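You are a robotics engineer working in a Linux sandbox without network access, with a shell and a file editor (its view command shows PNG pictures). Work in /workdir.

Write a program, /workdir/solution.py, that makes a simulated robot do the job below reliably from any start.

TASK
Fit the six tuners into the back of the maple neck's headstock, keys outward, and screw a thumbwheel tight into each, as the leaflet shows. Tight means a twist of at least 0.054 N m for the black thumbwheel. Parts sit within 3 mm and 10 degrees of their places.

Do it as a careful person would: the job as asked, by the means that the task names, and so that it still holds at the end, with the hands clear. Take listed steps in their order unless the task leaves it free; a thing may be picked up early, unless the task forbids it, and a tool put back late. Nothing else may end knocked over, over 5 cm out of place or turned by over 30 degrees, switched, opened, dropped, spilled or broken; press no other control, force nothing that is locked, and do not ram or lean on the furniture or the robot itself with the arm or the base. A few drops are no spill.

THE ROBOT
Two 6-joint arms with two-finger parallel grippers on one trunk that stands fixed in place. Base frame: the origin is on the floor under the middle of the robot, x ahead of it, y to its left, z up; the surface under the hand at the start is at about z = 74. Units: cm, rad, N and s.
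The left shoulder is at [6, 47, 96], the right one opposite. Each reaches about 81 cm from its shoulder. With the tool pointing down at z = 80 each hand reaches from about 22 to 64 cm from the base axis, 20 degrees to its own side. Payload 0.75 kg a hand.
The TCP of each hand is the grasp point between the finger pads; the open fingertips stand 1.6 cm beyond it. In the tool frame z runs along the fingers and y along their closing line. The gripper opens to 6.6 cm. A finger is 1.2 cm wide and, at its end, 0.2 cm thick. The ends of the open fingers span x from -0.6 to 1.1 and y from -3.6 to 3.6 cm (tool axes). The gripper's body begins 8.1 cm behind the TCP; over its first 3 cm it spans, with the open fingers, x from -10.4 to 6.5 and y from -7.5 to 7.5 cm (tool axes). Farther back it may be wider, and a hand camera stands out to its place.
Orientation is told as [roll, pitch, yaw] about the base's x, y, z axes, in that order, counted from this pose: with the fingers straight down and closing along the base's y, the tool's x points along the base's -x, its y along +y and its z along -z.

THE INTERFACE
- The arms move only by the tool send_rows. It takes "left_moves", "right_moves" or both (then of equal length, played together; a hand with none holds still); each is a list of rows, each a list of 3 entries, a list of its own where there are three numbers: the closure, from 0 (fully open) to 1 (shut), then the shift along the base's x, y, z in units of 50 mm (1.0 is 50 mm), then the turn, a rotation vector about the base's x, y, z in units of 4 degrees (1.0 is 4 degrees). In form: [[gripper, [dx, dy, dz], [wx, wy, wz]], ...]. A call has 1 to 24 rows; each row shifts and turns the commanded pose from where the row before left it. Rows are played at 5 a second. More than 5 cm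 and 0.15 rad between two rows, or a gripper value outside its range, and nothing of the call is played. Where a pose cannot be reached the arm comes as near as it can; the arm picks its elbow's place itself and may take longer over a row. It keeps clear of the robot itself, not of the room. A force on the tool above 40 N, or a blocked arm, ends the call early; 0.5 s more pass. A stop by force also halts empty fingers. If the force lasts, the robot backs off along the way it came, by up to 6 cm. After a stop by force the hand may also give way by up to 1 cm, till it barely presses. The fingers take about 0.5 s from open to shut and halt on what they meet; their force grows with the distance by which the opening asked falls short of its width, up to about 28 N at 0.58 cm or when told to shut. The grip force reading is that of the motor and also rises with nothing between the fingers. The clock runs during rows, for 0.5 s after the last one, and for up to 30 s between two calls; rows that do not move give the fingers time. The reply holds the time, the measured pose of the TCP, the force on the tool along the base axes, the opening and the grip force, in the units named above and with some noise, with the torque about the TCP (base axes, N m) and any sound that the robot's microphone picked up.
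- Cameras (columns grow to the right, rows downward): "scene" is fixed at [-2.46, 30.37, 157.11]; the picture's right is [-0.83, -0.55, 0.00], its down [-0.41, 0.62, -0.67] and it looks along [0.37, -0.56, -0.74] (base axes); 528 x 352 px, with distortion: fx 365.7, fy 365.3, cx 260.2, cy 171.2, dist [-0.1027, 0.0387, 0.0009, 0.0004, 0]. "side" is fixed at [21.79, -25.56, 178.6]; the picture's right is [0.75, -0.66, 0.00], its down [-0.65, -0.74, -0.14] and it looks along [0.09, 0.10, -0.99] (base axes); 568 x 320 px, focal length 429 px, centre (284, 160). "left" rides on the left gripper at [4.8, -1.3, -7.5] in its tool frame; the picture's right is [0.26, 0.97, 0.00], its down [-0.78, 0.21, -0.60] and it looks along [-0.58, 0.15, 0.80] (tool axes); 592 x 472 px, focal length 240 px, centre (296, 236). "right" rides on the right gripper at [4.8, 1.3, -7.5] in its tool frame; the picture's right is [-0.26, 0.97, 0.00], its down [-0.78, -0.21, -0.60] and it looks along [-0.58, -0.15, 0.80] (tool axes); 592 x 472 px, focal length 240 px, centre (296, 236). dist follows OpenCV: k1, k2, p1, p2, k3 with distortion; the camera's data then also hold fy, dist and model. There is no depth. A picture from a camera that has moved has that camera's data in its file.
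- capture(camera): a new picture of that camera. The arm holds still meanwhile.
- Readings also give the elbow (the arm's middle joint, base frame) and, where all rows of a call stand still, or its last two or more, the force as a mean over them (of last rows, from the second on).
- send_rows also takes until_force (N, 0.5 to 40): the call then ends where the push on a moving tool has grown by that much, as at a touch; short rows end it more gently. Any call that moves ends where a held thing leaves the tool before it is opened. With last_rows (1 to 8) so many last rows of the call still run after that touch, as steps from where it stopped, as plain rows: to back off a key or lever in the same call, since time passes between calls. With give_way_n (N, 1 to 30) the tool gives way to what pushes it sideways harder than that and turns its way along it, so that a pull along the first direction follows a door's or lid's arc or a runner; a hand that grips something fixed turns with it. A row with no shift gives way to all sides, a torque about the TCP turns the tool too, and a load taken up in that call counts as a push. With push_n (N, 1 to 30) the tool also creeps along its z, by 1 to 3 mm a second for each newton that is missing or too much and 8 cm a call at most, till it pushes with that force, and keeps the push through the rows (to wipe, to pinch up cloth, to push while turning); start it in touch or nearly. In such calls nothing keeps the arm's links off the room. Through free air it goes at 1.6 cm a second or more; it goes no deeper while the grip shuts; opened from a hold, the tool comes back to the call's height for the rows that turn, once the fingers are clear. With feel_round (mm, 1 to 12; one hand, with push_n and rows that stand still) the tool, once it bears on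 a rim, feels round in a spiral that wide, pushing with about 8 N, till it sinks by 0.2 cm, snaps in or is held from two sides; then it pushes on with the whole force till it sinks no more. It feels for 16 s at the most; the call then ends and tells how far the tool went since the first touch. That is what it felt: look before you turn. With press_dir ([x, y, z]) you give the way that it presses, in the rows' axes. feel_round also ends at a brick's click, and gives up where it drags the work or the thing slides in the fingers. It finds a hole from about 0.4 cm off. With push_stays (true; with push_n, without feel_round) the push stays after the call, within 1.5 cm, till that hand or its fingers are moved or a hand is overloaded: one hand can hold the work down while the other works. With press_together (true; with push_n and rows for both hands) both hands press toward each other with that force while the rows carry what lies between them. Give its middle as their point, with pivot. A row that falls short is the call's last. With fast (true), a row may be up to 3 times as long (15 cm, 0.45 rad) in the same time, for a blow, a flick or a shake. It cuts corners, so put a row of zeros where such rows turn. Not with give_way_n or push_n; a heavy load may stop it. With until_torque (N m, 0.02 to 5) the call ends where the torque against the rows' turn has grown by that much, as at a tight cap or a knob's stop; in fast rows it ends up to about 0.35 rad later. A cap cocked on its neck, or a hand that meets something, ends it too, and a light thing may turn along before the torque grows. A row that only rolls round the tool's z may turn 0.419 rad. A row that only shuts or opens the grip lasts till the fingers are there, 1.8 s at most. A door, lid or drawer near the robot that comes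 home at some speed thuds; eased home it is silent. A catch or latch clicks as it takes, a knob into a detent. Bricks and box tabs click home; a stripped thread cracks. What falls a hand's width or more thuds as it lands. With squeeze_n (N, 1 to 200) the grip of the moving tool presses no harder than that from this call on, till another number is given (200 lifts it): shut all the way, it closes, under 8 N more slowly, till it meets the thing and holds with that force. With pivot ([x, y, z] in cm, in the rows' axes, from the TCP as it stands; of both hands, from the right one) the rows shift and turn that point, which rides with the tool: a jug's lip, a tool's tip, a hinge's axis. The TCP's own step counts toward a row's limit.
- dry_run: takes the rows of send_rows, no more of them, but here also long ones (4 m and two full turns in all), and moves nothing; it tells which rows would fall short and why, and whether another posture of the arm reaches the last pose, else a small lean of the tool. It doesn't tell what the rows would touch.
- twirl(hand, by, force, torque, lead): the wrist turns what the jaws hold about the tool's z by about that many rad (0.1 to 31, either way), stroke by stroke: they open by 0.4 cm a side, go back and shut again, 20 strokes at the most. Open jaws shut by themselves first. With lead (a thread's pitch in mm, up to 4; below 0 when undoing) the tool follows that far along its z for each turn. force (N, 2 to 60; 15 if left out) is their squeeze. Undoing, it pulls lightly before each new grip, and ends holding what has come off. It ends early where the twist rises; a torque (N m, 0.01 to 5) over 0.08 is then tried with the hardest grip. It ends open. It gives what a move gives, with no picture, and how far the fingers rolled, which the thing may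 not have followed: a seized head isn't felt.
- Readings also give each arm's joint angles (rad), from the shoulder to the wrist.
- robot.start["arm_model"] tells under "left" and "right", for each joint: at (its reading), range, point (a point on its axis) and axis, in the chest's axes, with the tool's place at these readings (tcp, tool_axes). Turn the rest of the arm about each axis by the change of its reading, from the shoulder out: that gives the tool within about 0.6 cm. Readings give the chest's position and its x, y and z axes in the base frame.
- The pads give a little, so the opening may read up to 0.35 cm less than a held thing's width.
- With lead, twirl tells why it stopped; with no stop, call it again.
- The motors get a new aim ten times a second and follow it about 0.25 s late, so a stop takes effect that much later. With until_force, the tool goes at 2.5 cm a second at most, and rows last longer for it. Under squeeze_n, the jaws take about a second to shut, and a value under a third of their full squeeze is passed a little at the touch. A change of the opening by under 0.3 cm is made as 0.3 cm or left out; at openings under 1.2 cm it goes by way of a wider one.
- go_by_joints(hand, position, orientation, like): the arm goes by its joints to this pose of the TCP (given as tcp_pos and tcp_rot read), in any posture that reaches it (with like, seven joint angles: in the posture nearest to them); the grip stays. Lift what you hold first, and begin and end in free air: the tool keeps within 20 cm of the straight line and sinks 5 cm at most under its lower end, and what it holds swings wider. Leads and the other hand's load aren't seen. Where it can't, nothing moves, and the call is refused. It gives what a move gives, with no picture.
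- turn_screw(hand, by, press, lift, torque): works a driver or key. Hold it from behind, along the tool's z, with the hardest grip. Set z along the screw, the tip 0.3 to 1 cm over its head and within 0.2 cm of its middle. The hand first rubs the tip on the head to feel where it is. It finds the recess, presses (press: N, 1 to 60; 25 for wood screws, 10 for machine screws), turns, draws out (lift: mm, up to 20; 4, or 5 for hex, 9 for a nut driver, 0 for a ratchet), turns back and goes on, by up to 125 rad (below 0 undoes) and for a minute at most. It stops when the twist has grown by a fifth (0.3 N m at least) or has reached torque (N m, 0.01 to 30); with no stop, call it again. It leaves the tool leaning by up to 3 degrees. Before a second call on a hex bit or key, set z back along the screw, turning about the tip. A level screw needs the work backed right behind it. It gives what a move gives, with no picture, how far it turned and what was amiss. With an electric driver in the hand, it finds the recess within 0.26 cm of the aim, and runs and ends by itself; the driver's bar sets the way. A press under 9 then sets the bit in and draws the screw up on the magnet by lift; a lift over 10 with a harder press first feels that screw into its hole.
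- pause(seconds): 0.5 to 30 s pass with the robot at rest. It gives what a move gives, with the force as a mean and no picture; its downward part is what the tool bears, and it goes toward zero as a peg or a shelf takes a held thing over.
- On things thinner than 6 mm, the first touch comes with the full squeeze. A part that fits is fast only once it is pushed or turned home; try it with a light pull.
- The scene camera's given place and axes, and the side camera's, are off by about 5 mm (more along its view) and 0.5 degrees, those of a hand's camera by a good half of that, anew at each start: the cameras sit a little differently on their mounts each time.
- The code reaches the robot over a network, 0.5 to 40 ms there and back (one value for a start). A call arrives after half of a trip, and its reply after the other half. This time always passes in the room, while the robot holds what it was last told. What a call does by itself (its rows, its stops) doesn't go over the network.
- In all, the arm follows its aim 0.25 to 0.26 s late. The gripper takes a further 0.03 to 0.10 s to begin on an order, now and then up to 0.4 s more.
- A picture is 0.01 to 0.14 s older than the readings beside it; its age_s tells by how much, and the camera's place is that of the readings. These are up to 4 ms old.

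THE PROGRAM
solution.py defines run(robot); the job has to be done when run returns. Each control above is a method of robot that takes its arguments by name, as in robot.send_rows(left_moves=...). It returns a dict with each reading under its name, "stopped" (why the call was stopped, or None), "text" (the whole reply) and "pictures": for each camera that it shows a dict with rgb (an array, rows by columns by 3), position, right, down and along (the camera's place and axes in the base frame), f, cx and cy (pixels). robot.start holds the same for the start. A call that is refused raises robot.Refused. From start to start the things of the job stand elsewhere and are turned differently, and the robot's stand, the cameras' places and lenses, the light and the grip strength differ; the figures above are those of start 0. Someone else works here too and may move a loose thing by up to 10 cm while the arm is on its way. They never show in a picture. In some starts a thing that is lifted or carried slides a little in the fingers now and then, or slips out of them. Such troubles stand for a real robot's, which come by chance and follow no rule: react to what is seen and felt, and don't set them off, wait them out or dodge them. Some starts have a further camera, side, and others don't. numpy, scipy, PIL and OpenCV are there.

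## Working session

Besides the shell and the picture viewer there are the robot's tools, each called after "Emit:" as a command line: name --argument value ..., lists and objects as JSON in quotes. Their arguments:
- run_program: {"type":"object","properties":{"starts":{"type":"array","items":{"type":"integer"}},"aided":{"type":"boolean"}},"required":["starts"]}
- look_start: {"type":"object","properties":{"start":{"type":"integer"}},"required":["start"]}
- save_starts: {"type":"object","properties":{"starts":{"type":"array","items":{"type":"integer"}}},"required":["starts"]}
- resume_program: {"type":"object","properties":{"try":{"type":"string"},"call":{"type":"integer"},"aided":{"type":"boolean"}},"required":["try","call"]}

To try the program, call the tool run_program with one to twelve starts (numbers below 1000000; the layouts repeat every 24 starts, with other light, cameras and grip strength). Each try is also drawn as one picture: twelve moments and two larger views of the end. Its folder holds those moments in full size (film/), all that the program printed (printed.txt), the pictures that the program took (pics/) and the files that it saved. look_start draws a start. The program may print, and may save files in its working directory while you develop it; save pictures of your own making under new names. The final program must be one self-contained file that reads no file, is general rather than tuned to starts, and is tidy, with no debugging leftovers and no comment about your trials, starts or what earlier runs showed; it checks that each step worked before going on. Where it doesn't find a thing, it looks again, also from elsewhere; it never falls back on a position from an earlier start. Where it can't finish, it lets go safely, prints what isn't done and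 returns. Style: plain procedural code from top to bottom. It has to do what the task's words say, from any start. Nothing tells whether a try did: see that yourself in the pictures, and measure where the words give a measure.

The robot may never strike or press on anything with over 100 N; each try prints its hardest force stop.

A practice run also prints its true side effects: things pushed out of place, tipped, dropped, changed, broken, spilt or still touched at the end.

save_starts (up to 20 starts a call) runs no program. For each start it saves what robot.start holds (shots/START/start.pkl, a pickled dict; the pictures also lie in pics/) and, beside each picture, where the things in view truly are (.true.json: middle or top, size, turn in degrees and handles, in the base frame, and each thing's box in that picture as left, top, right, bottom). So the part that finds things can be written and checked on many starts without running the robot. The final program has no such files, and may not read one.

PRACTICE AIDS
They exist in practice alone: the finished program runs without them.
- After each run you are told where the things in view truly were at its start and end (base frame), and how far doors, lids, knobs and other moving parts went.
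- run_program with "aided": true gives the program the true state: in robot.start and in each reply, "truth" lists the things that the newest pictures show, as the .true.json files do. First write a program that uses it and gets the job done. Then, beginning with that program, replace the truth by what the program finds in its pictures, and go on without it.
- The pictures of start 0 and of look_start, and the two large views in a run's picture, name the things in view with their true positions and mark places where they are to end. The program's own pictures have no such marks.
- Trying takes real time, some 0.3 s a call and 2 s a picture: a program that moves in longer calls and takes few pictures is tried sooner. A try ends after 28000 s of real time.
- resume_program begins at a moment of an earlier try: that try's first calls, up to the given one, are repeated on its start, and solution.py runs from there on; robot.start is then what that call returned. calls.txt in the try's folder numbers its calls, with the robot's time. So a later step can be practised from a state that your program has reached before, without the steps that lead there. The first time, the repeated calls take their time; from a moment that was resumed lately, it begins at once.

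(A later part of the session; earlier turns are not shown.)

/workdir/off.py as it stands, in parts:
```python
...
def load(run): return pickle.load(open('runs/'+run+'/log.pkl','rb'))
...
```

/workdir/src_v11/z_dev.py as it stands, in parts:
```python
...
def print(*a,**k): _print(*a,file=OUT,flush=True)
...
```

```bash
cd /workdir && cat src/f_plan.py src/g_look.py
```

```text
# ---------------------------------------------------------------- choosing grips

def wheel_grips():
    """Ways to hold a thumbwheel, as (middle of the fingertips, approach, closing line, width, cost)."""
    options = [([0.33, 0, 0.47], [-1, 0, 0], [0, 0, 1], 0.66, 2)]
    for degrees in range(0, 181, 5):
        s, c = np.sin(np.radians(degrees)), np.cos(np.radians(degrees))
        height = min(0.47 - 0.55 * c + 0.2 * s * c, 0.62 - 0.47 * s if degrees > 100 else 1)
        options.append(([-0.45 * s, 0, height], [-s, 0, -c], [0, 1, 0], 1.8, 0))
        # At the end of its reach the arm needs a shallower grip.
        if 55 <= degrees <= 65:
            options.append(([0.25 - 0.45 * s, 0, height], [-s, 0, -c], [0, 1, 0], 1.8, 0.7))
    return options


def tuner_grips():
    """The same for a tuner: by the box's face or corner, end to end, by the drum, key, bushing or post."""
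    options = []

    def add(skew, tips, approach, closing, width, cost):
        rot = about_z(-np.radians(skew))
        options.append((rot @ tips, rot @ approach, rot @ closing, width, cost))

    for degrees in range(-135, 136, 5):
        s, c = np.sin(np.radians(degrees)), np.cos(np.radians(degrees))
        height = 0.18 + 0.47 * abs(s) + 0.4 * max(-c, 0)
        if -65 <= degrees <= 60:
            add(0, [-0.19, 0.15 - 0.6 * s, height], [0, -s, -c], [1, 0, 0], 2.24, 0)
        add(0, [-0.3 - 0.55 * s, 1.48, height], [-s, 0, -c], [0, 1, 0], 4.8, 1.5)
        if 30 <= degrees <= 65:
            add(-23, [-0.7, 1.635, height], [-s, 0, -c], [0, 1, 0], 5.15, 4)
        for skew, depth in ((-8, 0.3), (0, 0.42), (10, 0.45), (20, 0.42)) if degrees >= 20 else ():
            cost = 8 - 10 * depth + 0.1 * abs(skew)
            add(skew, [0.47 * abs(c) - depth, 0, height], [-s, 0, -c], [0, 1, 0], 1.85, cost)
        if abs(degrees) <= 120 and degrees % 10 == 0:
            add(0, [-0.93 - 0.4 * s, 3.1 - 0.4 * c, 0.48], [-s, -c, 0], [0, 0, 1], 0.68, 0.7)
        for skew in range(-33, 30, 12) if degrees >= 80 and degrees % 10 == 0 else ():
            add(skew, [-0.4 * s, 0, -1.75 - 0.4 * c], [-s, 0, -c], [0, 1, 0], 0.5, 2)
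            add(skew + 180, [-0.4 * s, 0, -1.85 - 0.4 * c], [-s, 0, -c], [0, 1, 0], 0.5, 2)
            if degrees >= 90:
                add(skew, [-0.4 * s, 0, -0.9 - 0.6 * c], [-s, 0, -c], [0, 1, 0], 0.92, 2.5)
    for degrees in (30, 40, 45, 50, 55, 57.5, 60, 62.5):
        s, c = np.sin(np.radians(degrees)), np.cos(np.radians(degrees))
        for skew in (-26, -29, -32, -35):
            for depth, raised in ((0.8, 0), (0.8, 0.3), (0.55, 0.3)):
                cost = 11 - 5 * depth + 3 * raised + 0.3 * abs(skew + 29)
                add(skew, [-0.26, depth, 0.18 + 0.47 * s + raised], [0, s, -c], [1, 0, 0], CORNER_WIDTH, cost)
    return options


def all_grips(kind):
    """The hand's poses in a part's frame, with the camera on either side."""
    mirror = np.array([1, -1 if kind == "bass" else 1, 1])
    grips = []
    for tips, approach, closing, width, cost in wheel_grips() if kind == "wheel" else tuner_grips():
        z = mirror * approach
        for y in (mirror * closing, -mirror * closing):
            grips.append(SimpleNamespace(point=mirror * tips - 0.4 * z, rot=np.transpose([np.cross(y, z), y, z]),
                                         width=width, cost=cost))
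    return grips


GRIPS = {kind: all_grips(kind) for kind in KINDS}


def hand_at(part, hold):
    return part.point + part.rot @ hold.point, part.rot @ hold.rot


def pose_costs(arm, prisms, points, rots, openings):
    """How awkward each pose of the hand is: by lean, reach and clearance. Infinite where it won't do."""
    costs = np.full(len(points), np.inf)
    lean, askew = np.degrees(np.arccos(np.clip(-rots[:, 2, 2], -1, 1))), np.abs(rots[:, 2, 1])
    tried = np.nonzero((lean < MOST_LEAN) & (askew < 0.6))[0]
    if len(tried):
        spare = np.min([room(arm, points[tried] + height * UP, rots[tried]) for height in (0, 2, 4)], axis=0)
        q = inverse(arm, points[tried], rots[tried])[0]
        above = inverse(arm, points[tried] * [1, 1, 0] + (FACE_Z + 7) * UP, rots[tried], q[:, 3])[0]
        smooth = (q[:, 4] * above[:, 4] > 0) & (np.abs(q[:, 3] - above[:, 3]) < 0.8)
        wrist = 0.15 * (q[:, 3] ** 2 + q[:, 5] ** 2) + 2 * (q[:, 4] < 0)
        costs[tried] = np.where((spare > -0.5) & smooth, 4 * np.exp(-np.maximum(spare, -1) / 1.2) + wrist, np.inf)
        costs[tried] += 20 * np.maximum(0.1 - spare, 0)
    costs += (lean / 60) ** 2 + 0.1 * np.maximum(lean - 55, 0) + 20 * np.maximum(askew - 0.4, 0)
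    costs += 2 * np.maximum(rots[:, 2, 0], 0)
    tried = np.nonzero(np.isfinite(costs))[0]
    padding = np.float32(0.1 + 0.035 * np.linalg.norm(HAND_POINTS, axis=1))
    for first in range(0, len(tried), 200):
        some = tried[first:first + 200]
        hand = HAND_POINTS + (openings[some, None] / 2 * HAND_SIDES)[..., None] * [0, 1, 0]
        hand = np.float32(points[some, None] + hand @ rots[some].transpose(0, 2, 1))
        near = prisms[beside(prisms, points[some]).min(0) < 18]
        above = hand[..., 2:] - np.float32(near[:, -1])
        aside = beside(near, hand)
        gaps = np.hypot(np.maximum(aside, 0), np.maximum(above, 0)) + np.minimum(np.maximum(aside, above), 0)
        gaps = (gaps - padding[:, None]).min(1)
        costs[some] += np.where(gaps.min(1) > -0.35, 1.5 * np.exp(-np.maximum(gaps, -1) / 0.3).sum(1), np.inf)
        costs[some] += 25 * np.maximum(-0.1 - gaps.min(1), 0)
    return costs


def hold_costs(arm, prisms, parts, holds, gap):
    """The costs of the hand at each part (rows) in each grip (columns), open by a gap."""
    hold_points, hold_rots = np.array([hold.point for hold in holds]), np.array([hold.rot for hold in holds])
    points = np.array([part.point + hold_points @ part.rot.T for part in parts])
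    rots = np.array([part.rot @ hold_rots for part in parts])
    openings = np.tile([hold.width + gap for hold in holds], len(parts))
    return pose_costs(arm, prisms, points.reshape(-1, 3), rots.reshape(-1, 3, 3), openings).reshape(len(parts), -1)


def alike(part):
    """The poses in which a part fills the same room."""
    return [new_part(part.kind, part.point, part.rot @ about_z(angle), part.sunk)
            for angle in np.radians(np.arange(0, 360, 10) if part.kind == "wheel" else [0])]


def free_spots(bench, prisms):
    """Five roomy places on the mat, not far from the headstock."""
    points = bench_grid(bench.head, TABLE_Z)[24::6, 80:-40:6].reshape(-1, 3)
    points = points[points[:, 0] < bench.head.point[0]]
    worth = np.minimum(beside(prisms[1:], points).min(1), 6) - 0.05 * np.linalg.norm(points - bench.head.point, axis=1)
    spots = []
    for _ in range(5):
        spots.append(points[worth.argmax()])
        worth[np.linalg.norm(points - spots[-1], axis=1) < 5] = -99
    return spots


def stopovers(bench, kind, prisms):
    """Poses on free patches of the mat, where a part can be laid down and taken anew."""
    poses = []
    for spot in free_spots(bench, prisms):
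        for up in STOPOVER_RESTS[kind]:
            lying = resting(kind, up, TABLE_Z)
            shape = np.vstack(PIECES[kind]) @ lying.rot.T
            for rot in (about_z(yaw) for yaw in np.radians(np.arange(0, 360, 15))):
                point = lying.point + (spot - rot @ (shape.min(0) + shape.max(0)) / 2) * [1, 1, 0]
                if beside(prisms[1:], point + shape[::9] @ rot.T).min() > 0.8:
                    poses.append(new_part(kind, point, rot @ lying.rot))
    return poses


def choose(arm, bench, kind, prisms, holds, so_far, goals):
    """The grip and the pose to take a part to next: a goal or, where that is too awkward, a stopover.

    Returns the grip's index and the pose, or None.
    """
    costs = hold_costs(arm, prisms, goals, holds, RELEASE_GAP) + so_far
    costs += [[20 * (beside(prisms[prisms[:, -1] > goal.point[2] + 0.4], goal.point).min() < 1.2 and kind != "wheel")]
              for goal in goals]
    targets = list(goals)
    stops = stopovers(bench, kind, prisms) if costs.min() > STOPOVER_COST + 4 else []
    if stops:
        finish = hold_costs(arm, prisms, goals, GRIPS[kind], RELEASE_GAP).min(0) + [hold.cost for hold in GRIPS[kind]]
        ending = [hold for hold, cost in zip(GRIPS[kind], finish) if np.isfinite(cost)]
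        usable = np.nonzero(np.isfinite(so_far))[0]
        if ending and len(usable):
            retake = (hold_costs(arm, prisms, stops, ending, TAKE_GAP) + finish[np.isfinite(finish)]).min(1)
            more = np.full((len(stops), len(holds)), np.inf)
            more[:, usable] = hold_costs(arm, prisms, stops, [holds[k] for k in usable], RELEASE_GAP)
            costs, targets = np.vstack([costs, more + so_far + retake[:, None] + STOPOVER_COST]), targets + stops
    row, column = np.unravel_index(costs.argmin(), costs.shape)
    return (column, targets[row], costs.min()) if np.isfinite(costs.min()) else None


def plan_take(arm, bench, part, goals):
    """The part's pose (one of those alike) and the grip in which to take it; None if there is none."""
    prisms, poses, holds = obstacles(bench, part), alike(part), GRIPS[part.kind]
    costs = hold_costs(arm, prisms, poses, holds, TAKE_GAP) + [hold.cost for hold in holds]
    costs += bench.luck.uniform(0, 2 * np.clip(bench.setbacks - 2, 0, 4), costs.shape)
    choice = choose(arm, bench, part.kind, prisms, holds, costs.min(0), goals)
    return choice and (poses[costs[:, choice[0]].argmin()], holds[choice[0]], choice[1], choice[2])


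def plan_push(arm, bench, part):
    """How shut fingers can best push a hemmed-in part to more room: their first place, their way and their axes."""
    others, middle = obstacles(bench, part), middle_of(part)
    shape = part.point + np.vstack(PIECES[part.kind]) @ part.rot.T
    walls, level = others[others[:, -1] > shape[:, 2].min() + 0.5], shape[:, 2].min()
    rots = np.array([leaning(heading, lean) for heading in range(-90, 151, 30) for lean in (0, 15, 30, 45)])
    options = []
    for axes in map(about_z, np.radians(np.arange(0, 360, 15))):
        local, way = (shape - middle) @ axes, PUSH_LENGTH * axes[:, 0]
        start = np.r_[middle[:2], level + 1] + (local[np.abs(local[:, 1]) < 0.8, 0].min() - 1) * axes[:, 0]
        gaps = [beside(walls, shape[::5] + share * way).min() for share in (0, 0.25, 0.5, 0.8)]
        if min(gaps) > min(gaps[0], 0.5) - 0.3:
            costs = sum(pose_costs(arm, prisms, np.tile(start + share * way, (len(rots), 1)), rots, np.zeros(len(rots)))
                        for share, prisms in ((0, obstacles(bench)), (0.5, others), (1, others)))
            options.append((costs.min() - 4 * min(gaps[-1], 3), start, way, rots[costs.argmin()]))
    cost, *push = min(options, key=lambda option: option[0], default=[np.inf])
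    return push if np.isfinite(cost) else None


def plan_twist(arm, bench, tuner, seat):
    """How shut fingers can best push a tuner round toward its seat: the places that they pass, and their axes."""
    twist = twist_from(seat, tuner)
    rots = np.array([leaning(heading, lean) for heading in range(-60, 121, 10) for lean in range(0, 66, 5)])
    tips = finger_sections(0)[:, 0].reshape(-1, 3) @ rots.transpose(0, 2, 1)
    foot = np.c_[tips.mean(1)[:, :2], tips[..., 2].min(1)]
    options = []
    for place, way in TWIST_PUSHES * [1, -1 if tuner.kind == "bass" else 1, 1]:
        lever = np.cross(way, place)[2] * np.sign(twist)
        path, costs = [], 2 / lever if lever > 0 else np.inf
        for share, gap in ((0, 0.5), (0.1, -0.1), (0.4, -0.2), (0.7, -0.25), (1, -0.3)):
            axes = about_z(twist - share * np.clip(twist, -0.9, 0.9)) @ seat.rot
            back = ((tips - foot[:, None]) @ axes @ way).max(1, keepdims=True) + gap
            path.append(seat.point + (place - back * way) @ axes.T - foot)
            prisms = obstacles(bench, tuner) if share else obstacles(bench)
            costs = costs + pose_costs(arm, prisms, path[-1], rots, np.zeros(len(rots))) / 5
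        options.append((costs.min(), np.array(path)[:, costs.argmin()], rots[costs.argmin()]))
    cost, *push = min(options, key=lambda option: option[0])
    return push if np.isfinite(cost) else None


def tuner_seat(bench, hole):
    seat = new_part(KINDS[hole // 3], bench.head.point + bench.head.rot @ POST_HOLES[hole],
                    bench.head.rot @ about_z(-np.pi / 2), sunk=True)
    seat.hole = hole
    return seat


def wheel_seats(bench, hole):
    """The poses of a thumbwheel just entered in a tuner."""
    seats = alike(new_part("wheel", [*bench.tuners[hole].point[:2], FACE_Z + WHEEL_ENTERED], np.eye(3), sunk=True))
    for seat in seats:
        seat.hole = hole
    return seats


# ---------------------------------------------------------------- looking about

def find_headstock(arm):
    """Search the bench for the headstock, and calibrate the arm on it. None if it isn't seen."""
    for x, y in [(x, y) for y in (-8, -22, 4, -36) for x in (52, 63, 42)]:
        view = look_at(arm, np.array([x, y, FACE_Z]), 20)
        if arm.mount is arm.given_mount:
            calibrate_mount(arm, [view])
            place_view(arm, view)
        sighting = camera_over_headstock(view)
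        if sighting is None:
            continue
        middle = np.r_[(view.position - view.axes @ sighting[1].T @ sighting[0])[:2], FACE_Z]
        views = [view] + [look_at(arm, middle, distance, swing, lean) for swing, lean, distance in CALIBRATION_VIEWS]
        sightings = [(view, sighting) for view, sighting in zip(views, map(camera_over_headstock, views)) if sighting]
        if len(sightings) > 3:
            return calibrate(arm, sightings)
    return None


def survey(arm, bench):
    """Look over the mat for the blocks and the loose parts; from the second time on, also from other sides."""
    swing, columns = (0, 25, -25)[bench.surveys % 3], (4, -10, -25)[bench.surveys == 0:]
    bench.surveys += 1
    views = [look_at(arm, np.r_[bench.head.point[:2] + [x, y], TABLE_Z], 27, swing, 8)
             for k, y in enumerate((14, 4, -6, -17, -29, -42)) for x in columns[::(-1) ** k]]
    bench.blocks, bench.loose = find_blocks(views, bench.head), []
    note_parts(views, bench)


def look_round(arm, target):
    """Close views of a place from three sides, the nearest side first."""
    order = 1 if (arm.point - target) @ about_z(np.radians(bearing(arm, target)))[:, 1] + arm.q[3] < 0 else -1
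    return [look_at(arm, target, distance, swing, lean) for swing, lean, distance in CLOSE_VIEWS[::order]]


def inspect(arm, bench, part):
    """Look closely at a loose part and its neighbours. Returns it as now seen, or None if it is gone."""
    spot = middle_of(part)
    views, kinds = look_round(arm, spot), ["wheel"] if part.kind == "wheel" else ["treble", "bass"]
    seen = identify(views, spot, guesses_on(level_under(bench, spot, 0.2), kinds))
    others = [other for other in bench.loose if other is not part]
    for other in others:
        if sum(sees(view, middle_of(other)[None])[0] for view in views) > 1:
            again = fit_part(other, views)
            if belief(again) > 0.75:
                other.point, other.rot = again.point, again.rot
    if belief(seen) < 0.66:
        bench.loose = others
        return None
    seen = fit_part(seen, views)
    bench.loose = [other for other in others if not overlap(other, seen)] + [seen]
    note_parts(views, bench)
    return seen


def track_neck(bench, views):
    """Follow the neck, which may slide along its cradle, by its holes or by the tuners in it."""
    seats = [tuner_seat(bench, hole) for hole in range(6) if bench.tuners[hole]]

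    def refit(slide, some):
        return [fit_part(new_part(seat.kind, seat.point + slide * bench.head.rot[:, 1], seat.rot, True), views)
                for seat in some]

    if seats:
        slide = 0
        if np.median([tuner.score for tuner in refit(0, seats)]) < 0.5:
            slide = max(np.arange(-2, 2.1, 0.4), key=lambda slide: sum(tuner.score for tuner in refit(slide, seats)))
        shifts = [tuner.point - seat.point for tuner, seat in zip(refit(slide, seats), seats) if tuner.score > 0.45]
    else:
        shifts = [view.position - bench.head.rot @ sighting[0] - bench.head.point
                  for view, sighting in zip(views, map(camera_over_headstock, views)) if sighting]
    shift = np.median(shifts, axis=0) * [1, 1, 0] if shifts else np.zeros(3)
    if np.linalg.norm(shift) > 0.12:
        for thing in [bench.head] + fitted_parts(bench):
            thing.point = thing.point + shift


def is_seated(seat, tuner):
    off, askew = tuner.point - seat.point, np.degrees(turn_vector(tuner.rot @ seat.rot.T))
    return (tuner.score > 0.42 and np.linalg.norm(off[:2]) < 0.45 and -0.35 < off[2] < 0.2
            and np.linalg.norm(askew[:2]) < 6 and abs(askew[2]) < 9)


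def twist_from(seat, tuner):
    return turn_vector(tuner.rot @ seat.rot.T)[2]


def tuner_in(seat, views):
    """The best fit of a tuner that is home in its seat, or rests on its pin just beside the pin's hole."""
    home = fit_part(seat, views)
    on_pin = [fit_part(hanging(twisted(seat, twist), *TUNER_HUNG[0]), views) for twist in (-0.17, 0.17, 0.34)]
    return max([home] + on_pin, key=lambda tuner: tuner.score + 0.05 * (tuner is home))


def tuner_astray(seat, views, has_wheel):
    """The best fit of a tuner that hangs in a seat's hole, turned any way, or lies over it."""
    if has_wheel:
        return identify(views, middle_of(seat), [hanging(seat, *TUNER_HUNG[0])], 0.25)
    guesses = guesses_on(FACE_Z, [seat.kind])
    hung = identify(views, middle_of(seat), [guess for guess in guesses if guess.sunk], 0.25)
    other = identify(views, middle_of(seat), guesses)
    return other if other.score > hung.score + 0.08 else hung


def is_empty(seat, views):
    """Whether a view shows the whole rim of a seat's hole."""
    circles = [circle_through(on_level(view, rim, FACE_Z)) for view in views for rim in hole_rims(view)]
    return any(np.linalg.norm(circle - [*seat.point[:2], HOLE_RADII[0]]) < 0.35 for circle in circles)


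def looks_black(wheel, views):
    """Whether a thumbwheel's top is dark in most views, as a bare chrome dome is not."""
    top = wheel.point + cone((0.65, 0.8), (0.3, 0.8))
    return np.median([np.percentile(sample(view.rgb, project(view, top)).max(1), 80)
                      / np.percentile(view.rgb[:360].max(2), 75) for view in views]) < 0.55


def wheel_on(tuner, views):
    """The thumbwheel that stands in a tuner, or None."""
    guesses = [new_part("wheel", tuner.point + height * UP, np.eye(3), True) for height in (1.4, 1.7, 2.0)]
    wheel = max((fit_part(guess, views, (0.15, 0.15, 0.3, 0.05, 0.05, 0.05)) for guess in guesses), key=belief)
    off = wheel.point - tuner.point
    in_place = np.linalg.norm(off[:2]) < 0.25 and 1.1 < off[2] < 2.05
    return wheel if in_place and wheel.score > 0.45 and looks_black(wheel, views) else None


def review(arm, bench, hole):
    """Look closely at a hole of the headstock, and note what is in it and what lies about."""
    views = look_round(arm, bench.head.point + bench.head.rot @ POST_HOLES[hole] * 0.7 + UP)
    track_neck(bench, views)
    seat = tuner_seat(bench, hole)
    tuner = tuner_in(seat, views)
    wheel = wheel_on(tuner, views) if bench.tuners[hole] or any(bench.entered) else None
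    if not is_seated(seat, tuner) or tuner.score < 0.6:
        other = tuner_astray(seat, views, wheel is not None)
        tuner = other if other.score > tuner.score + 0.04 else tuner
    if angle_between(tuner.rot, seat.rot) > 0.17:
        wheel = None
    empty = wheel is None and is_empty(seat, views)
    seated = wheel is not None or (not empty and is_seated(seat, tuner))
    bench.tuners[hole], bench.wheels[hole] = tuner if seated else None, wheel
    if wheel is None:
        bench.turns[hole] = 0
    bench.loose = [part for part in bench.loose if not overlap(part, seat)]
    neighbours = [part for part in fitted_parts(bench) if np.linalg.norm((part.point - tuner.point)[:2]) < 2.5]
    if not seated and not empty and not neighbours:
        bench.loose.append(tuner)
    note_parts(views, bench)
```

```bash
cd /workdir && ls runs/060_start386 runs/060_start386/film && cat src/z_dev.py | head -150 && cat b.sh rs.py && cat src/x3.py
```

```text
runs/060_start386:
calls.txt
film
film.png
log.pkl
out.txt
pics
printed.txt
solution.py

runs/060_start386/film:
00_0s.png
01_91s.png
02_159s.png
03_355s.png
04_702s.png
05_1071s.png
06_1319s.png
07_1804s.png
08_2458s.png
09_3180s.png
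10_3526s.png
11_4027s.png


# ---- dev
import pickle,time,base64,zlib
np.set_printoptions(precision=2,suppress=True,linewidth=200)
_print=print;OUT=open('out.txt','w')
def print(*a,**k): _print(*a,file=OUT,flush=True)
LOG=[];TAG=[''];G=SimpleNamespace(arm=None,bench=None,d=np.zeros(3),n=0)
_snap=snap;_play=play
class Proxy:
    def __init__(s,r): s.r=r;s.start=r.start;s.Refused=r.Refused;s.truth=r.start.get('truth') or []
    def __getattr__(s,k):
        f=getattr(s.r,k)
        def call(**a):
            c=f(**a);G.n+=1;s.truth=c.get('truth') or []
            if k=='capture': s.raw=c['pictures'][a['camera']]
            return c
        return call
def state(arm): return pickle.loads(pickle.dumps({k:v for k,v in vars(arm).items() if k not in('robot','reading')}))
def bstate():
    if G.bench is None: return None
    def cl(x):
        if isinstance(x,list): return [cl(y) for y in x]
        if isinstance(x,SimpleNamespace): return SimpleNamespace(**{k:cl(v) for k,v in vars(x).items() if k!='views'})
        return x.copy() if isinstance(x,np.ndarray) else x
    return cl(G.bench)
def snap(arm):
    v=_snap(arm);d={k:x for k,x in vars(v).items() if k not in('rgb','tone','free','corners')}
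    pic=dict(arm.robot.raw);pic['rgb']=cv2.imencode('.png',pic['rgb'])[1]
    LOG.append(dict(kind='pic',tag=TAG[0],view=d,pic=pic,truth=arm.robot.truth,arm=state(arm),t=arm.reading['time'],n=G.n,bench=bstate()));return v
def play(arm,aims,opening=None,**o):
    r=_play(arm,aims,opening,**o)
    x=[l for l in arm.reading['text'].split('\n') if not l.startswith(('left','right','chest','time'))]
    x=[l for l in x if not l.startswith('stops so far')]
    if x and ('push_n' not in o or 'limit' in str(x) or 'VERB' in globals()): print('!!',G.n,TAG[0],arm.reading['time'],x)
    LOG.append(dict(kind='go',tag=TAG[0],arm=state(arm),t=arm.reading['time'],n=G.n,truth=arm.robot.truth,text=x,rd={k:v for k,v in arm.reading.items() if k.startswith('right')}));return r
def dump(): pickle.dump(LOG,open('log.pkl','wb'))
def desc(R): return f"h{np.degrees(np.arctan2(R[1,2],R[0,2])):.0f} l{np.degrees(np.arccos(-R[2,2])):.0f}{' flip' if R[2,0]>.05 else ''} s{np.degrees(np.arcsin(R[2,1])):.0f}"
def centre(p): return p.point+(p.rot@[-.4,1.45*(1 if p.kind=='treble' else -1),-.6] if p.kind!='wheel' else 0)
def tr(p):
    T=[t for t in G.arm.robot.truth if t['name'].startswith({'wheel':'black'}.get(p.kind,p.kind))]
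    if not T: return ''
    t=min(T,key=lambda t:np.linalg.norm(t['centre']-centre(p)+G.d));return f" |true{np.array(t['centre'])+G.d-centre(p)} y{t['yaw']:.0f} t{t['tilt']}"
def pd(p,t=True):
    if p is None: return 'None'
    return f"{p.kind[0]}{'*' if p.sunk else ''}{p.point} y{np.degrees(np.arctan2(p.rot[1,0],p.rot[0,0])):.0f} t{np.degrees(np.arccos(np.clip(p.rot[2,2],-1,1))):.0f} s{p.score:.2f}"+(f" hole{p.hole}" if p.hole is not None else '')+(tr(p) if t else '')
def wrap(name,show,tag=True):
    if name not in globals(): return
    f=globals()[name]
    def g(*a,**k):
        old=TAG[0]
        if tag: TAG[0]=name
        t=time.process_time();r=f(*a,**k);TAG[0]=old
        s=show(r,*a)
        if s is not None: print(f"[{G.n} {G.arm.reading['time']:.0f}s c{time.process_time()-t:.0f}] {name}: {s}",flush=True)
        return r
    globals()[name]=g
def sh_head(r,arm):
    n=[t for t in arm.robot.start.get('truth') or [] if 'neck' in t['name']]
    if n and r: G.d=np.r_[r.point[:2]-np.array(n[0]['centre'][:2])-[0,24.2],0]
    return r and f"{r.point} yaw {np.degrees(turn_vector(r.rot)[2]):.1f} d{G.d} err{arm.joint_error*1000}"
def sh_hold(r,arm,v):
    p=held_part(arm);return f"{r} open{arm.opening} at{(p.point-arm.point)@arm.rot} hold{arm.held.point} z{arm.held.rot[:,2]} {pd(p)}"
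wrap('find_headstock',sh_head)
wrap('survey',lambda r,arm,b:f"{[x[[0,1,6]].round(1).tolist() for x in b.blocks]}"+''.join('\n     '+pd(p) for p in b.loose))
wrap('inspect',lambda r,arm,b,p:f"{pd(r)} n={len(b.loose)}")
wrap('take',lambda r,arm,b,p,pose,hold:f"{r} w{hold.width} {desc(hand_at(pose,hold)[1])} open{arm.opening} "+(pd(held_part(arm)) if arm.held else ''))
wrap('still_there',lambda r,p,v:(lambda s:f"{r} {s:.2f}" if s<.6 else None)(fit_part(p,[v],(0.1, 0.1, 0.1, 0.05, 0.05, 0.05)).score),False)
wrap('check_hold',sh_hold,False)
wrap('carry',lambda r,arm,*a:pd(r,False)+' '+desc(arm.rot))
wrap('press_down',lambda r,arm,*a:f"{pd(held_part(arm))}" if arm.held else f"{arm.point} f{arm.reading['right_contact_force']}")
wrap('twist_home',lambda r,arm,b,p,t:f'{pd(p)} {desc(arm.rot)}')
wrap('turn_home',lambda r,arm,b,p,t:f'{pd(p)} {desc(arm.rot)}')
wrap('plan_twist',lambda r,*a:r and f'{r[0].tolist()[0]} {r[0][-1]} {desc(r[1])}' or 'NONE')
wrap('press_home',lambda r,arm,b,p:f"{pd(p)} {desc(arm.rot)}")
wrap('move_to',lambda r,arm,p,*a:None if r else f'FAILED off{arm.point-p}',False)
wrap('lay_down',lambda r,arm,b,p:pd(b.loose[-1]))
wrap('insert',lambda r,arm,t,*a:f"{r} off{held_part(arm).point-t.point} {pd(held_part(arm))}")
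wrap('plan_push',lambda r,*a:r and f'{r[0]} {r[1]} {desc(r[2])}' or 'NONE')
wrap('let_go',lambda r,*a:None)
wrap('stroke',lambda r,*a:None if r else 'FAILED')
wrap('tighten',lambda r,*a:None)
wrap('plan_strokes',lambda r,*a:r and f"l{np.degrees(np.arccos(-r[0].rot[2,2])):.0f} {r[1][[0,-1]]}" or 'NONE')
wrap('review',lambda r,arm,b,h:f"{h} head{b.head.point[:2]} true{[(np.array(t['centre'])+G.d+[0,24.2,1])[:2] for t in arm.robot.truth if 'neck' in t['name']][:1]} n={len(b.loose)} {pd(b.tuners[h])}"+(f"\n        {pd(b.wheels[h])}" if b.wheels[h] else ''))
def mark(r,arm,b,*a):
    LOG.append(dict(kind='mark',n=G.n,arm=state(arm),bench=bstate(),d=G.d));return f"MARK {''.join(str(sum(bool(x[h]) for x in(b.tuners,b.wheels,[t>=PAST_STOP for t in b.turns]))) for h in range(6))} turns{np.round(b.turns,1)}"
wrap('next_step',mark)
def resume(robot,blob):
    e=pickle.loads(zlib.decompress(base64.b64decode(blob)));G.n=e['n'];G.d=e['d']
    arm=SimpleNamespace(robot=robot,**e['arm']);arm.reading=robot.start;note_reading(arm,robot.start);G.arm=arm;G.bench=e['bench'];return arm,e['bench']
def begin(robot):
    arm=G.arm=take_arm(robot)
    head=find_headstock(arm)
    bench=G.bench=new_bench(head)
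    survey(arm,bench);print(mark(0,arm,bench),G.n);return arm,bench
_gw=grip_wheel
def grip_wheel(arm,hold):
    z=arm.point[2];n=G.n;r=_gw(arm,hold)
    if G.n>n+1 or not r: print(f"     w[{G.n}] grip_wheel {r} dz {arm.point[2]-z:.2f} open {arm.opening}")
    return r
#!/bin/bash
# b.sh exp: dev build
cd /workdir/src; cat [a-h]_*.py z_dev.py $1.py > ../solution.py; cat [a-h]_*.py > ../sol.py
# rs.py run call exp : dev build that resumes from a mark or any logged call
import sys,pickle,zlib,base64,os,sol
L=pickle.load(open(f'runs/{sys.argv[1]}/log.pkl','rb'));M=[e for e in L if e['kind']=='mark'];n=int(sys.argv[2])
e=[e for e in M if e['n']==n]
if e: e=e[0]
else:
    print([e['n'] for e in M])
    e=dict(n=n,arm=[e for e in L if e['n']==n][-1]['arm'],bench=[e for e in L if e['n']<=n and e.get('bench')][-1]['bench'],d=M[0]['d'])
os.system(f'./b.sh {sys.argv[3]}')
open('solution.py','a').write('\nBLOB=%r\n'%base64.b64encode(zlib.compress(pickle.dumps(e))))
MOST_SETBACKS=globals().get('MS',8)
def run(robot):
    robot=Proxy(robot)
    try:
        arm,bench=resume(robot,BLOB) if 'BLOB' in globals() else begin(robot)
        work(arm,bench)
        travel(arm,np.array([44,-38,103.]),TOOL_DOWN,FULL_OPENING)
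        _print('END',mark(0,arm,bench),arm.reading['time'])
    finally: dump()
```

View /workdir/runs/060_start386/film.png

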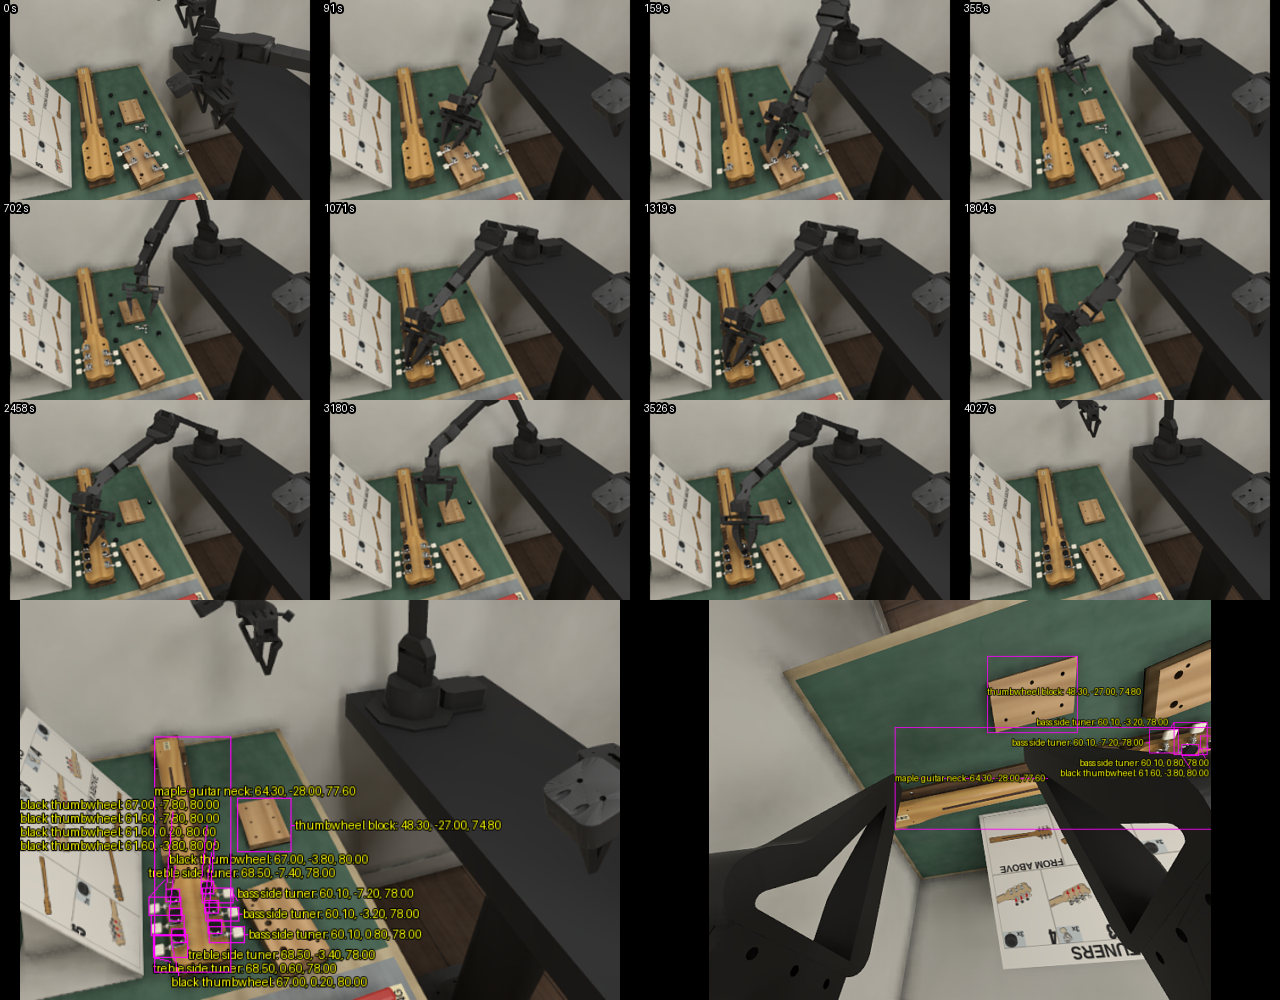

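```bash
cd /workdir && cat off.py && ls shots | head -40 && cat shots/2/pics/*scene.true.json | head -c 1500; cat t117.py
```

```text
import pickle,sys,copy,time
from sol import *
import sol
np.set_printoptions(precision=3,suppress=True,linewidth=200)
def load(run): return pickle.load(open('runs/'+run+'/log.pkl','rb'))
def mkarm(e): return SimpleNamespace(**copy.deepcopy(e['arm']))
def mkview(e,arm=None):
    if e['pic']['rgb'].ndim<3: e=dict(e,pic=dict(e['pic'],rgb=cv2.imdecode(e['pic']['rgb'],1)))
    if arm is None: arm=mkarm(e)
    v=SimpleNamespace(**copy.deepcopy(e['view']));v.rgb=cv2.GaussianBlur(e['pic']['rgb'].astype(np.float32),(0,0),0.6);v.tone=np.log(v.rgb+25);v.corners=None;v.raw=e['pic']['rgb'];v.truth=e['truth'];v.tag=e['tag']
    if arm is not None: place_view(arm,v)
    return v
def pics(L,*tags): return [e for e in L if e['kind']=='pic' and (not tags or e['tag'].startswith(tags))]
def grid(ims,cols,f='v/a.png'):
    h=max(i.shape[0] for i in ims);w=max(i.shape[1] for i in ims)
    M=np.zeros(((len(ims)+cols-1)//cols*h,cols*w,3),np.uint8)
    for k,i in enumerate(ims): M[k//cols*h:k//cols*h+i.shape[0],k%cols*w:k%cols*w+i.shape[1]]=i
    cv2.imwrite(f,M)
def bgr(v,gam=1): return np.ascontiguousarray((255*(v.raw[:,:,::-1]/255.)**gam).astype(np.uint8))
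def label(im,t): cv2.putText(im,str(t),(3,14),0,0.5,(0,255,255),1);return im
def crop(v,centre,items=(),half=45,sc=4,gam=.7,pts=()):
    cen=project(v,np.array(centre,float)).round().astype(int)
    im=cv2.getRectSubPix(bgr(v,gam),(2*half+1,2*half+1),(float(cen[0]),float(cen[1])))
    im=cv2.resize(im,None,fx=sc,fy=sc,interpolation=cv2.INTER_CUBIC)
    for X in items:
        P=(project(v,X)-cen+half+.5)*sc-.5
        cv2.polylines(im,[np.int32(cv2.convexHull(np.float32(P))*8)],True,(0,0,255),1,cv2.LINE_AA,3)
    for X in pts:
        for p in ((project(v,X)-cen+half+.5)*sc-.5).reshape(-1,2): cv2.circle(im,tuple(int(a) for a in p.round()),1,(0,0,255),-1)
    return im

def calibrated(L):
    P=pics(L,'head','find');arm=mkarm(P[-1]);arm.reading=None
    V=[mkview(e,arm) for e in P];obs=[(v,camera_over_headstock(v)) for v in V]
    nr=sol.note_reading;sol.note_reading=lambda *a:0
    head=calibrate(arm,[o for o in obs if o[1] is not None]);sol.note_reading=nr
    return arm,head
def cached(run):
    import os
    L=load(run);f=f'runs/{run}/cal.pkl'
    if not os.path.exists(f): pickle.dump(calibrated(L),open(f,'wb'))
    return (L,)+pickle.load(open(f,'rb'))
0
1
10
11
12
13
14
15
16
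17
18
19
2
20
21
22
23
3
4
5
6
7
8
9
{"time_s": 0.0, "things": [{"name": "treble side tuner", "centre": [37.0, -1.8, 75.3], "size": [2.8, 4.8, 4.0], "yaw": 97.0, "tilt": 90, "foot_top_z": [73.5, 77.0], "box": [278, 261, 298, 283]}, {"name": "treble side tuner", "centre": [54.9, 0.3, 76.6], "size": [2.8, 4.8, 4.0], "yaw": -80.0, "tilt": 0, "foot_top_z": [74.6, 78.6], "box": [188, 265, 212, 282]}, {"name": "treble side tuner", "centre": [55.9, -5.1, 76.6], "size": [2.8, 4.8, 4.0], "yaw": -80.0, "tilt": 0, "foot_top_z": [74.6, 78.6], "box": [186, 245, 209, 260]}, {"name": "bass side tuner", "centre": [46.7, 4.5, 76.6], "size": [2.8, 4.8, 4.0], "yaw": -80.0, "tilt": 0, "foot_top_z": [74.6, 78.6], "box": [227, 285, 253, 297]}, {"name": "bass side tuner", "centre": [47.7, -0.9, 76.6], "size": [2.8, 4.8, 4.0], "yaw": -80.0, "tilt": 0, "foot_top_z": [74.6, 78.6], "box": [223, 262, 248, 274]}, {"name": "bass side tuner", "centre": [47.1, -15.2, 75.3], "size": [2.8, 4.8, 4.0], "yaw": 164.0, "tilt": 90, "foot_top_z": [73.5, 77.0], "box": [231, 217, 251, 231]}, {"name": "black thumbwheel", "centre": [41.7, -11.6, 74.8], "size": [1.9, 1.9, 1.6], "yaw": 92.0, "tilt": 0, "foot_top_z": [74.0, 75.7], "box": [259, 232, 267, 240]}, {"name": "black thumbwheel", "centre": [54.4, -40.1, 74.8], "size": [1.9, 1.9, 1.6], "yaw": -78.0, "tilt": 0, "foot_top_z": [74.0, 75.7], "box": [211, 156, 218, 163]}, {"name": "black thumbwheel", "centre": [54.5, -20.4, 74.8], "size": [1.9, 1.9, 1.6], "yaw": -138.0, "tilt": 0, "foot_top_z": [74.0, 75.7from off import *
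import glob
for f in sorted(glob.glob('runs/0[45]*/log.pkl')):
    run=f.split('/')[1];s=int(run.split('start')[1])
    if s%24 not in (2,7) or run[:3] in('052','054','055','056','057','058','059','041','042','043','044'): continue
    L=load(run);M=[e for e in L if e['kind']=='mark']
    M=[e for e in M if all(e['bench'].tuners)]
    if not M: continue
    e=M[0];arm=mkarm(e);B=copy.deepcopy(e['bench'])
    if not hasattr(B,'entered'): B.entered=[0]*6
    out=[]
    t0=B.tuners[2].point.copy();h0=B.head.point.copy()
    B.tuners[2].point=tuner_seat(B,2).point;t0=B.tuners[2].point.copy()
    for d in (0,.2,.4,.6,.8):
        sh=d*unit((t0-arm.shoulder)*[1,1,0]);B.tuners[2].point=t0+sh;B.head.point=h0+sh
        c=hold_costs(arm,obstacles(B),wheel_seats(B,2),GRIPS['wheel'],RELEASE_GAP).min()
        B.wheels[2]=new_part('wheel',t0+sh+1.6*UP,np.eye(3),True);p=plan_strokes(arm,B,2);B.wheels[2]=None
        out.append(f"{c:.0f}/{p and p[1][0]-p[1][-1]:}"[:8])
    print(run,s%24,t0[:2],(arm.joint_error*1000).round(),out)
```

```bash
cd /workdir && ls shots/2/pics shots/7/pics && python3 -c "
import json,glob
for s in (2,7,8,19,0):
    for f in glob.glob(f'shots/{s}/pics/*scene.true.json'):
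        for t in json.load(open(f))['things']:
            if 'tuner' not in t['name'] and 'thumbwheel' not in t['name'].split()[-1]: print(s,t)
" && python3 -c "
import cv2
a=cv2.imread('runs/060_start386/film/00_0s.png');print(a.shape)
cv2.imwrite('v/a.png',cv2.resize(a,None,fx=2.5,fy=2.5,interpolation=cv2.INTER_CUBIC))"
```

```text
shots/2/pics:
000_left.json
000_left.png
000_left.true.json
000_right.json
000_right.png
000_right.true.json
000_scene.json
000_scene.png
000_scene.true.json
000_side.json
000_side.png
000_side.true.json

shots/7/pics:
000_left.json
000_left.png
000_left.true.json
000_right.json
000_right.png
000_right.true.json
000_scene.json
000_scene.png
000_scene.true.json
000_side.json
000_side.png
000_side.true.json
2 {'name': 'thumbwheel block', 'centre': [48.3, -27.0, 74.8], 'size': [13.2, 8.0, 1.6], 'yaw': -90.0, 'tilt': 0, 'foot_top_z': [74.0, 75.6], 'box': [218, 173, 251, 213]}
2 {'name': 'red tape gun', 'centre': [55.6, 19.4, 76.9], 'size': [30.7, 12.5, 5.8], 'yaw': 2.0, 'tilt': 0, 'foot_top_z': [74.0, 79.8], 'handles': [[46.4, 17.4, 76.9]], 'box': [98, 331, 277, 359]}
2 {'name': 'maple guitar neck', 'centre': [64.3, -29.2, 77.6], 'size': [64.5, 8.4, 2.7], 'yaw': -90.0, 'tilt': 0, 'foot_top_z': [76.3, 78.9], 'box': [130, 110, 196, 288]}
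7 {'name': 'thumbwheel block', 'centre': [48.3, -27.0, 74.8], 'size': [13.2, 8.0, 1.6], 'yaw': -90.0, 'tilt': 0, 'foot_top_z': [74.0, 75.6], 'box': [193, 150, 246, 195]}
7 {'name': 'maple guitar neck', 'centre': [64.3, -29.2, 77.6], 'size': [64.5, 8.4, 2.7], 'yaw': -90.0, 'tilt': 0, 'foot_top_z': [76.3, 78.9], 'box': [89, 135, 278, 288]}
7 {'name': 'red tape gun', 'centre': [55.7, 19.4, 76.9], 'size': [30.7, 12.5, 5.8], 'yaw': 2.0, 'tilt': 0, 'foot_top_z': [74.0, 79.8], 'handles': [[46.4, 17.3, 76.9]], 'box': [291, 232, 375, 337]}
8 {'name': 'red tape gun', 'centre': [40.7, 14.4, 76.9], 'size': [30.7, 12.5, 5.8], 'yaw': 2.0, 'tilt': 0, 'foot_top_z': [74.0, 79.8], 'handles': [[31.4, 12.3, 76.9]], 'box': [49, 253, 159, 358]}
8 {'name': 'maple guitar neck', 'centre': [49.3, -34.2, 77.6], 'size': [64.5, 8.4, 2.7], 'yaw': -90.0, 'tilt': 0, 'foot_top_z': [76.3, 78.9], 'box': [119, 116, 291, 249]}
8 {'name': 'thumbwheel block', 'centre': [33.3, -32.0, 74.8], 'size': [13.2, 8.0, 1.6], 'yaw': -90.0, 'tilt': 0, 'foot_top_z': [74.0, 75.6], 'box': [235, 183, 291, 229]}
19 {'name': 'thumbwheel block', 'centre': [38.3, -32.0, 74.8], 'size': [13.2, 8.0, 1.6], 'yaw': -90.0, 'tilt': 0, 'foot_top_z': [74.0, 75.6], 'box': [224, 151, 256, 177]}
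19 {'name': 'maple guitar neck', 'centre': [54.3, -34.2, 77.6], 'size': [64.5, 8.4, 2.7], 'yaw': -90.0, 'tilt': 0, 'foot_top_z': [76.3, 78.9], 'box': [147, 75, 195, 288]}
19 {'name': 'red tape gun', 'centre': [45.7, 14.4, 76.9], 'size': [30.7, 12.5, 5.8], 'yaw': 2.0, 'tilt': 0, 'foot_top_z': [74.0, 79.8], 'handles': [[36.4, 12.3, 76.9]], 'box': [124, 337, 287, 359]}
0 {'name': 'maple guitar neck', 'centre': [54.3, -29.2, 77.6], 'size': [64.5, 8.4, 2.7], 'yaw': -90.0, 'tilt': 0, 'foot_top_z': [76.3, 78.9], 'box': [142, 92, 273, 226]}
0 {'name': 'red tape gun', 'centre': [45.7, 19.4, 76.9], 'size': [30.7, 12.5, 5.8], 'yaw': 2.0, 'tilt': 0, 'foot_top_z': [74.0, 79.8], 'handles': [[36.4, 17.3, 76.9]], 'box': [69, 232, 168, 320]}
0 {'name': 'thumbwheel block', 'centre': [38.3, -27.0, 74.8], 'size': [13.2, 8.0, 1.6], 'yaw': -90.0, 'tilt': 0, 'foot_top_z': [74.0, 75.6], 'box': [224, 161, 272, 203]}
(400, 640, 3)
```

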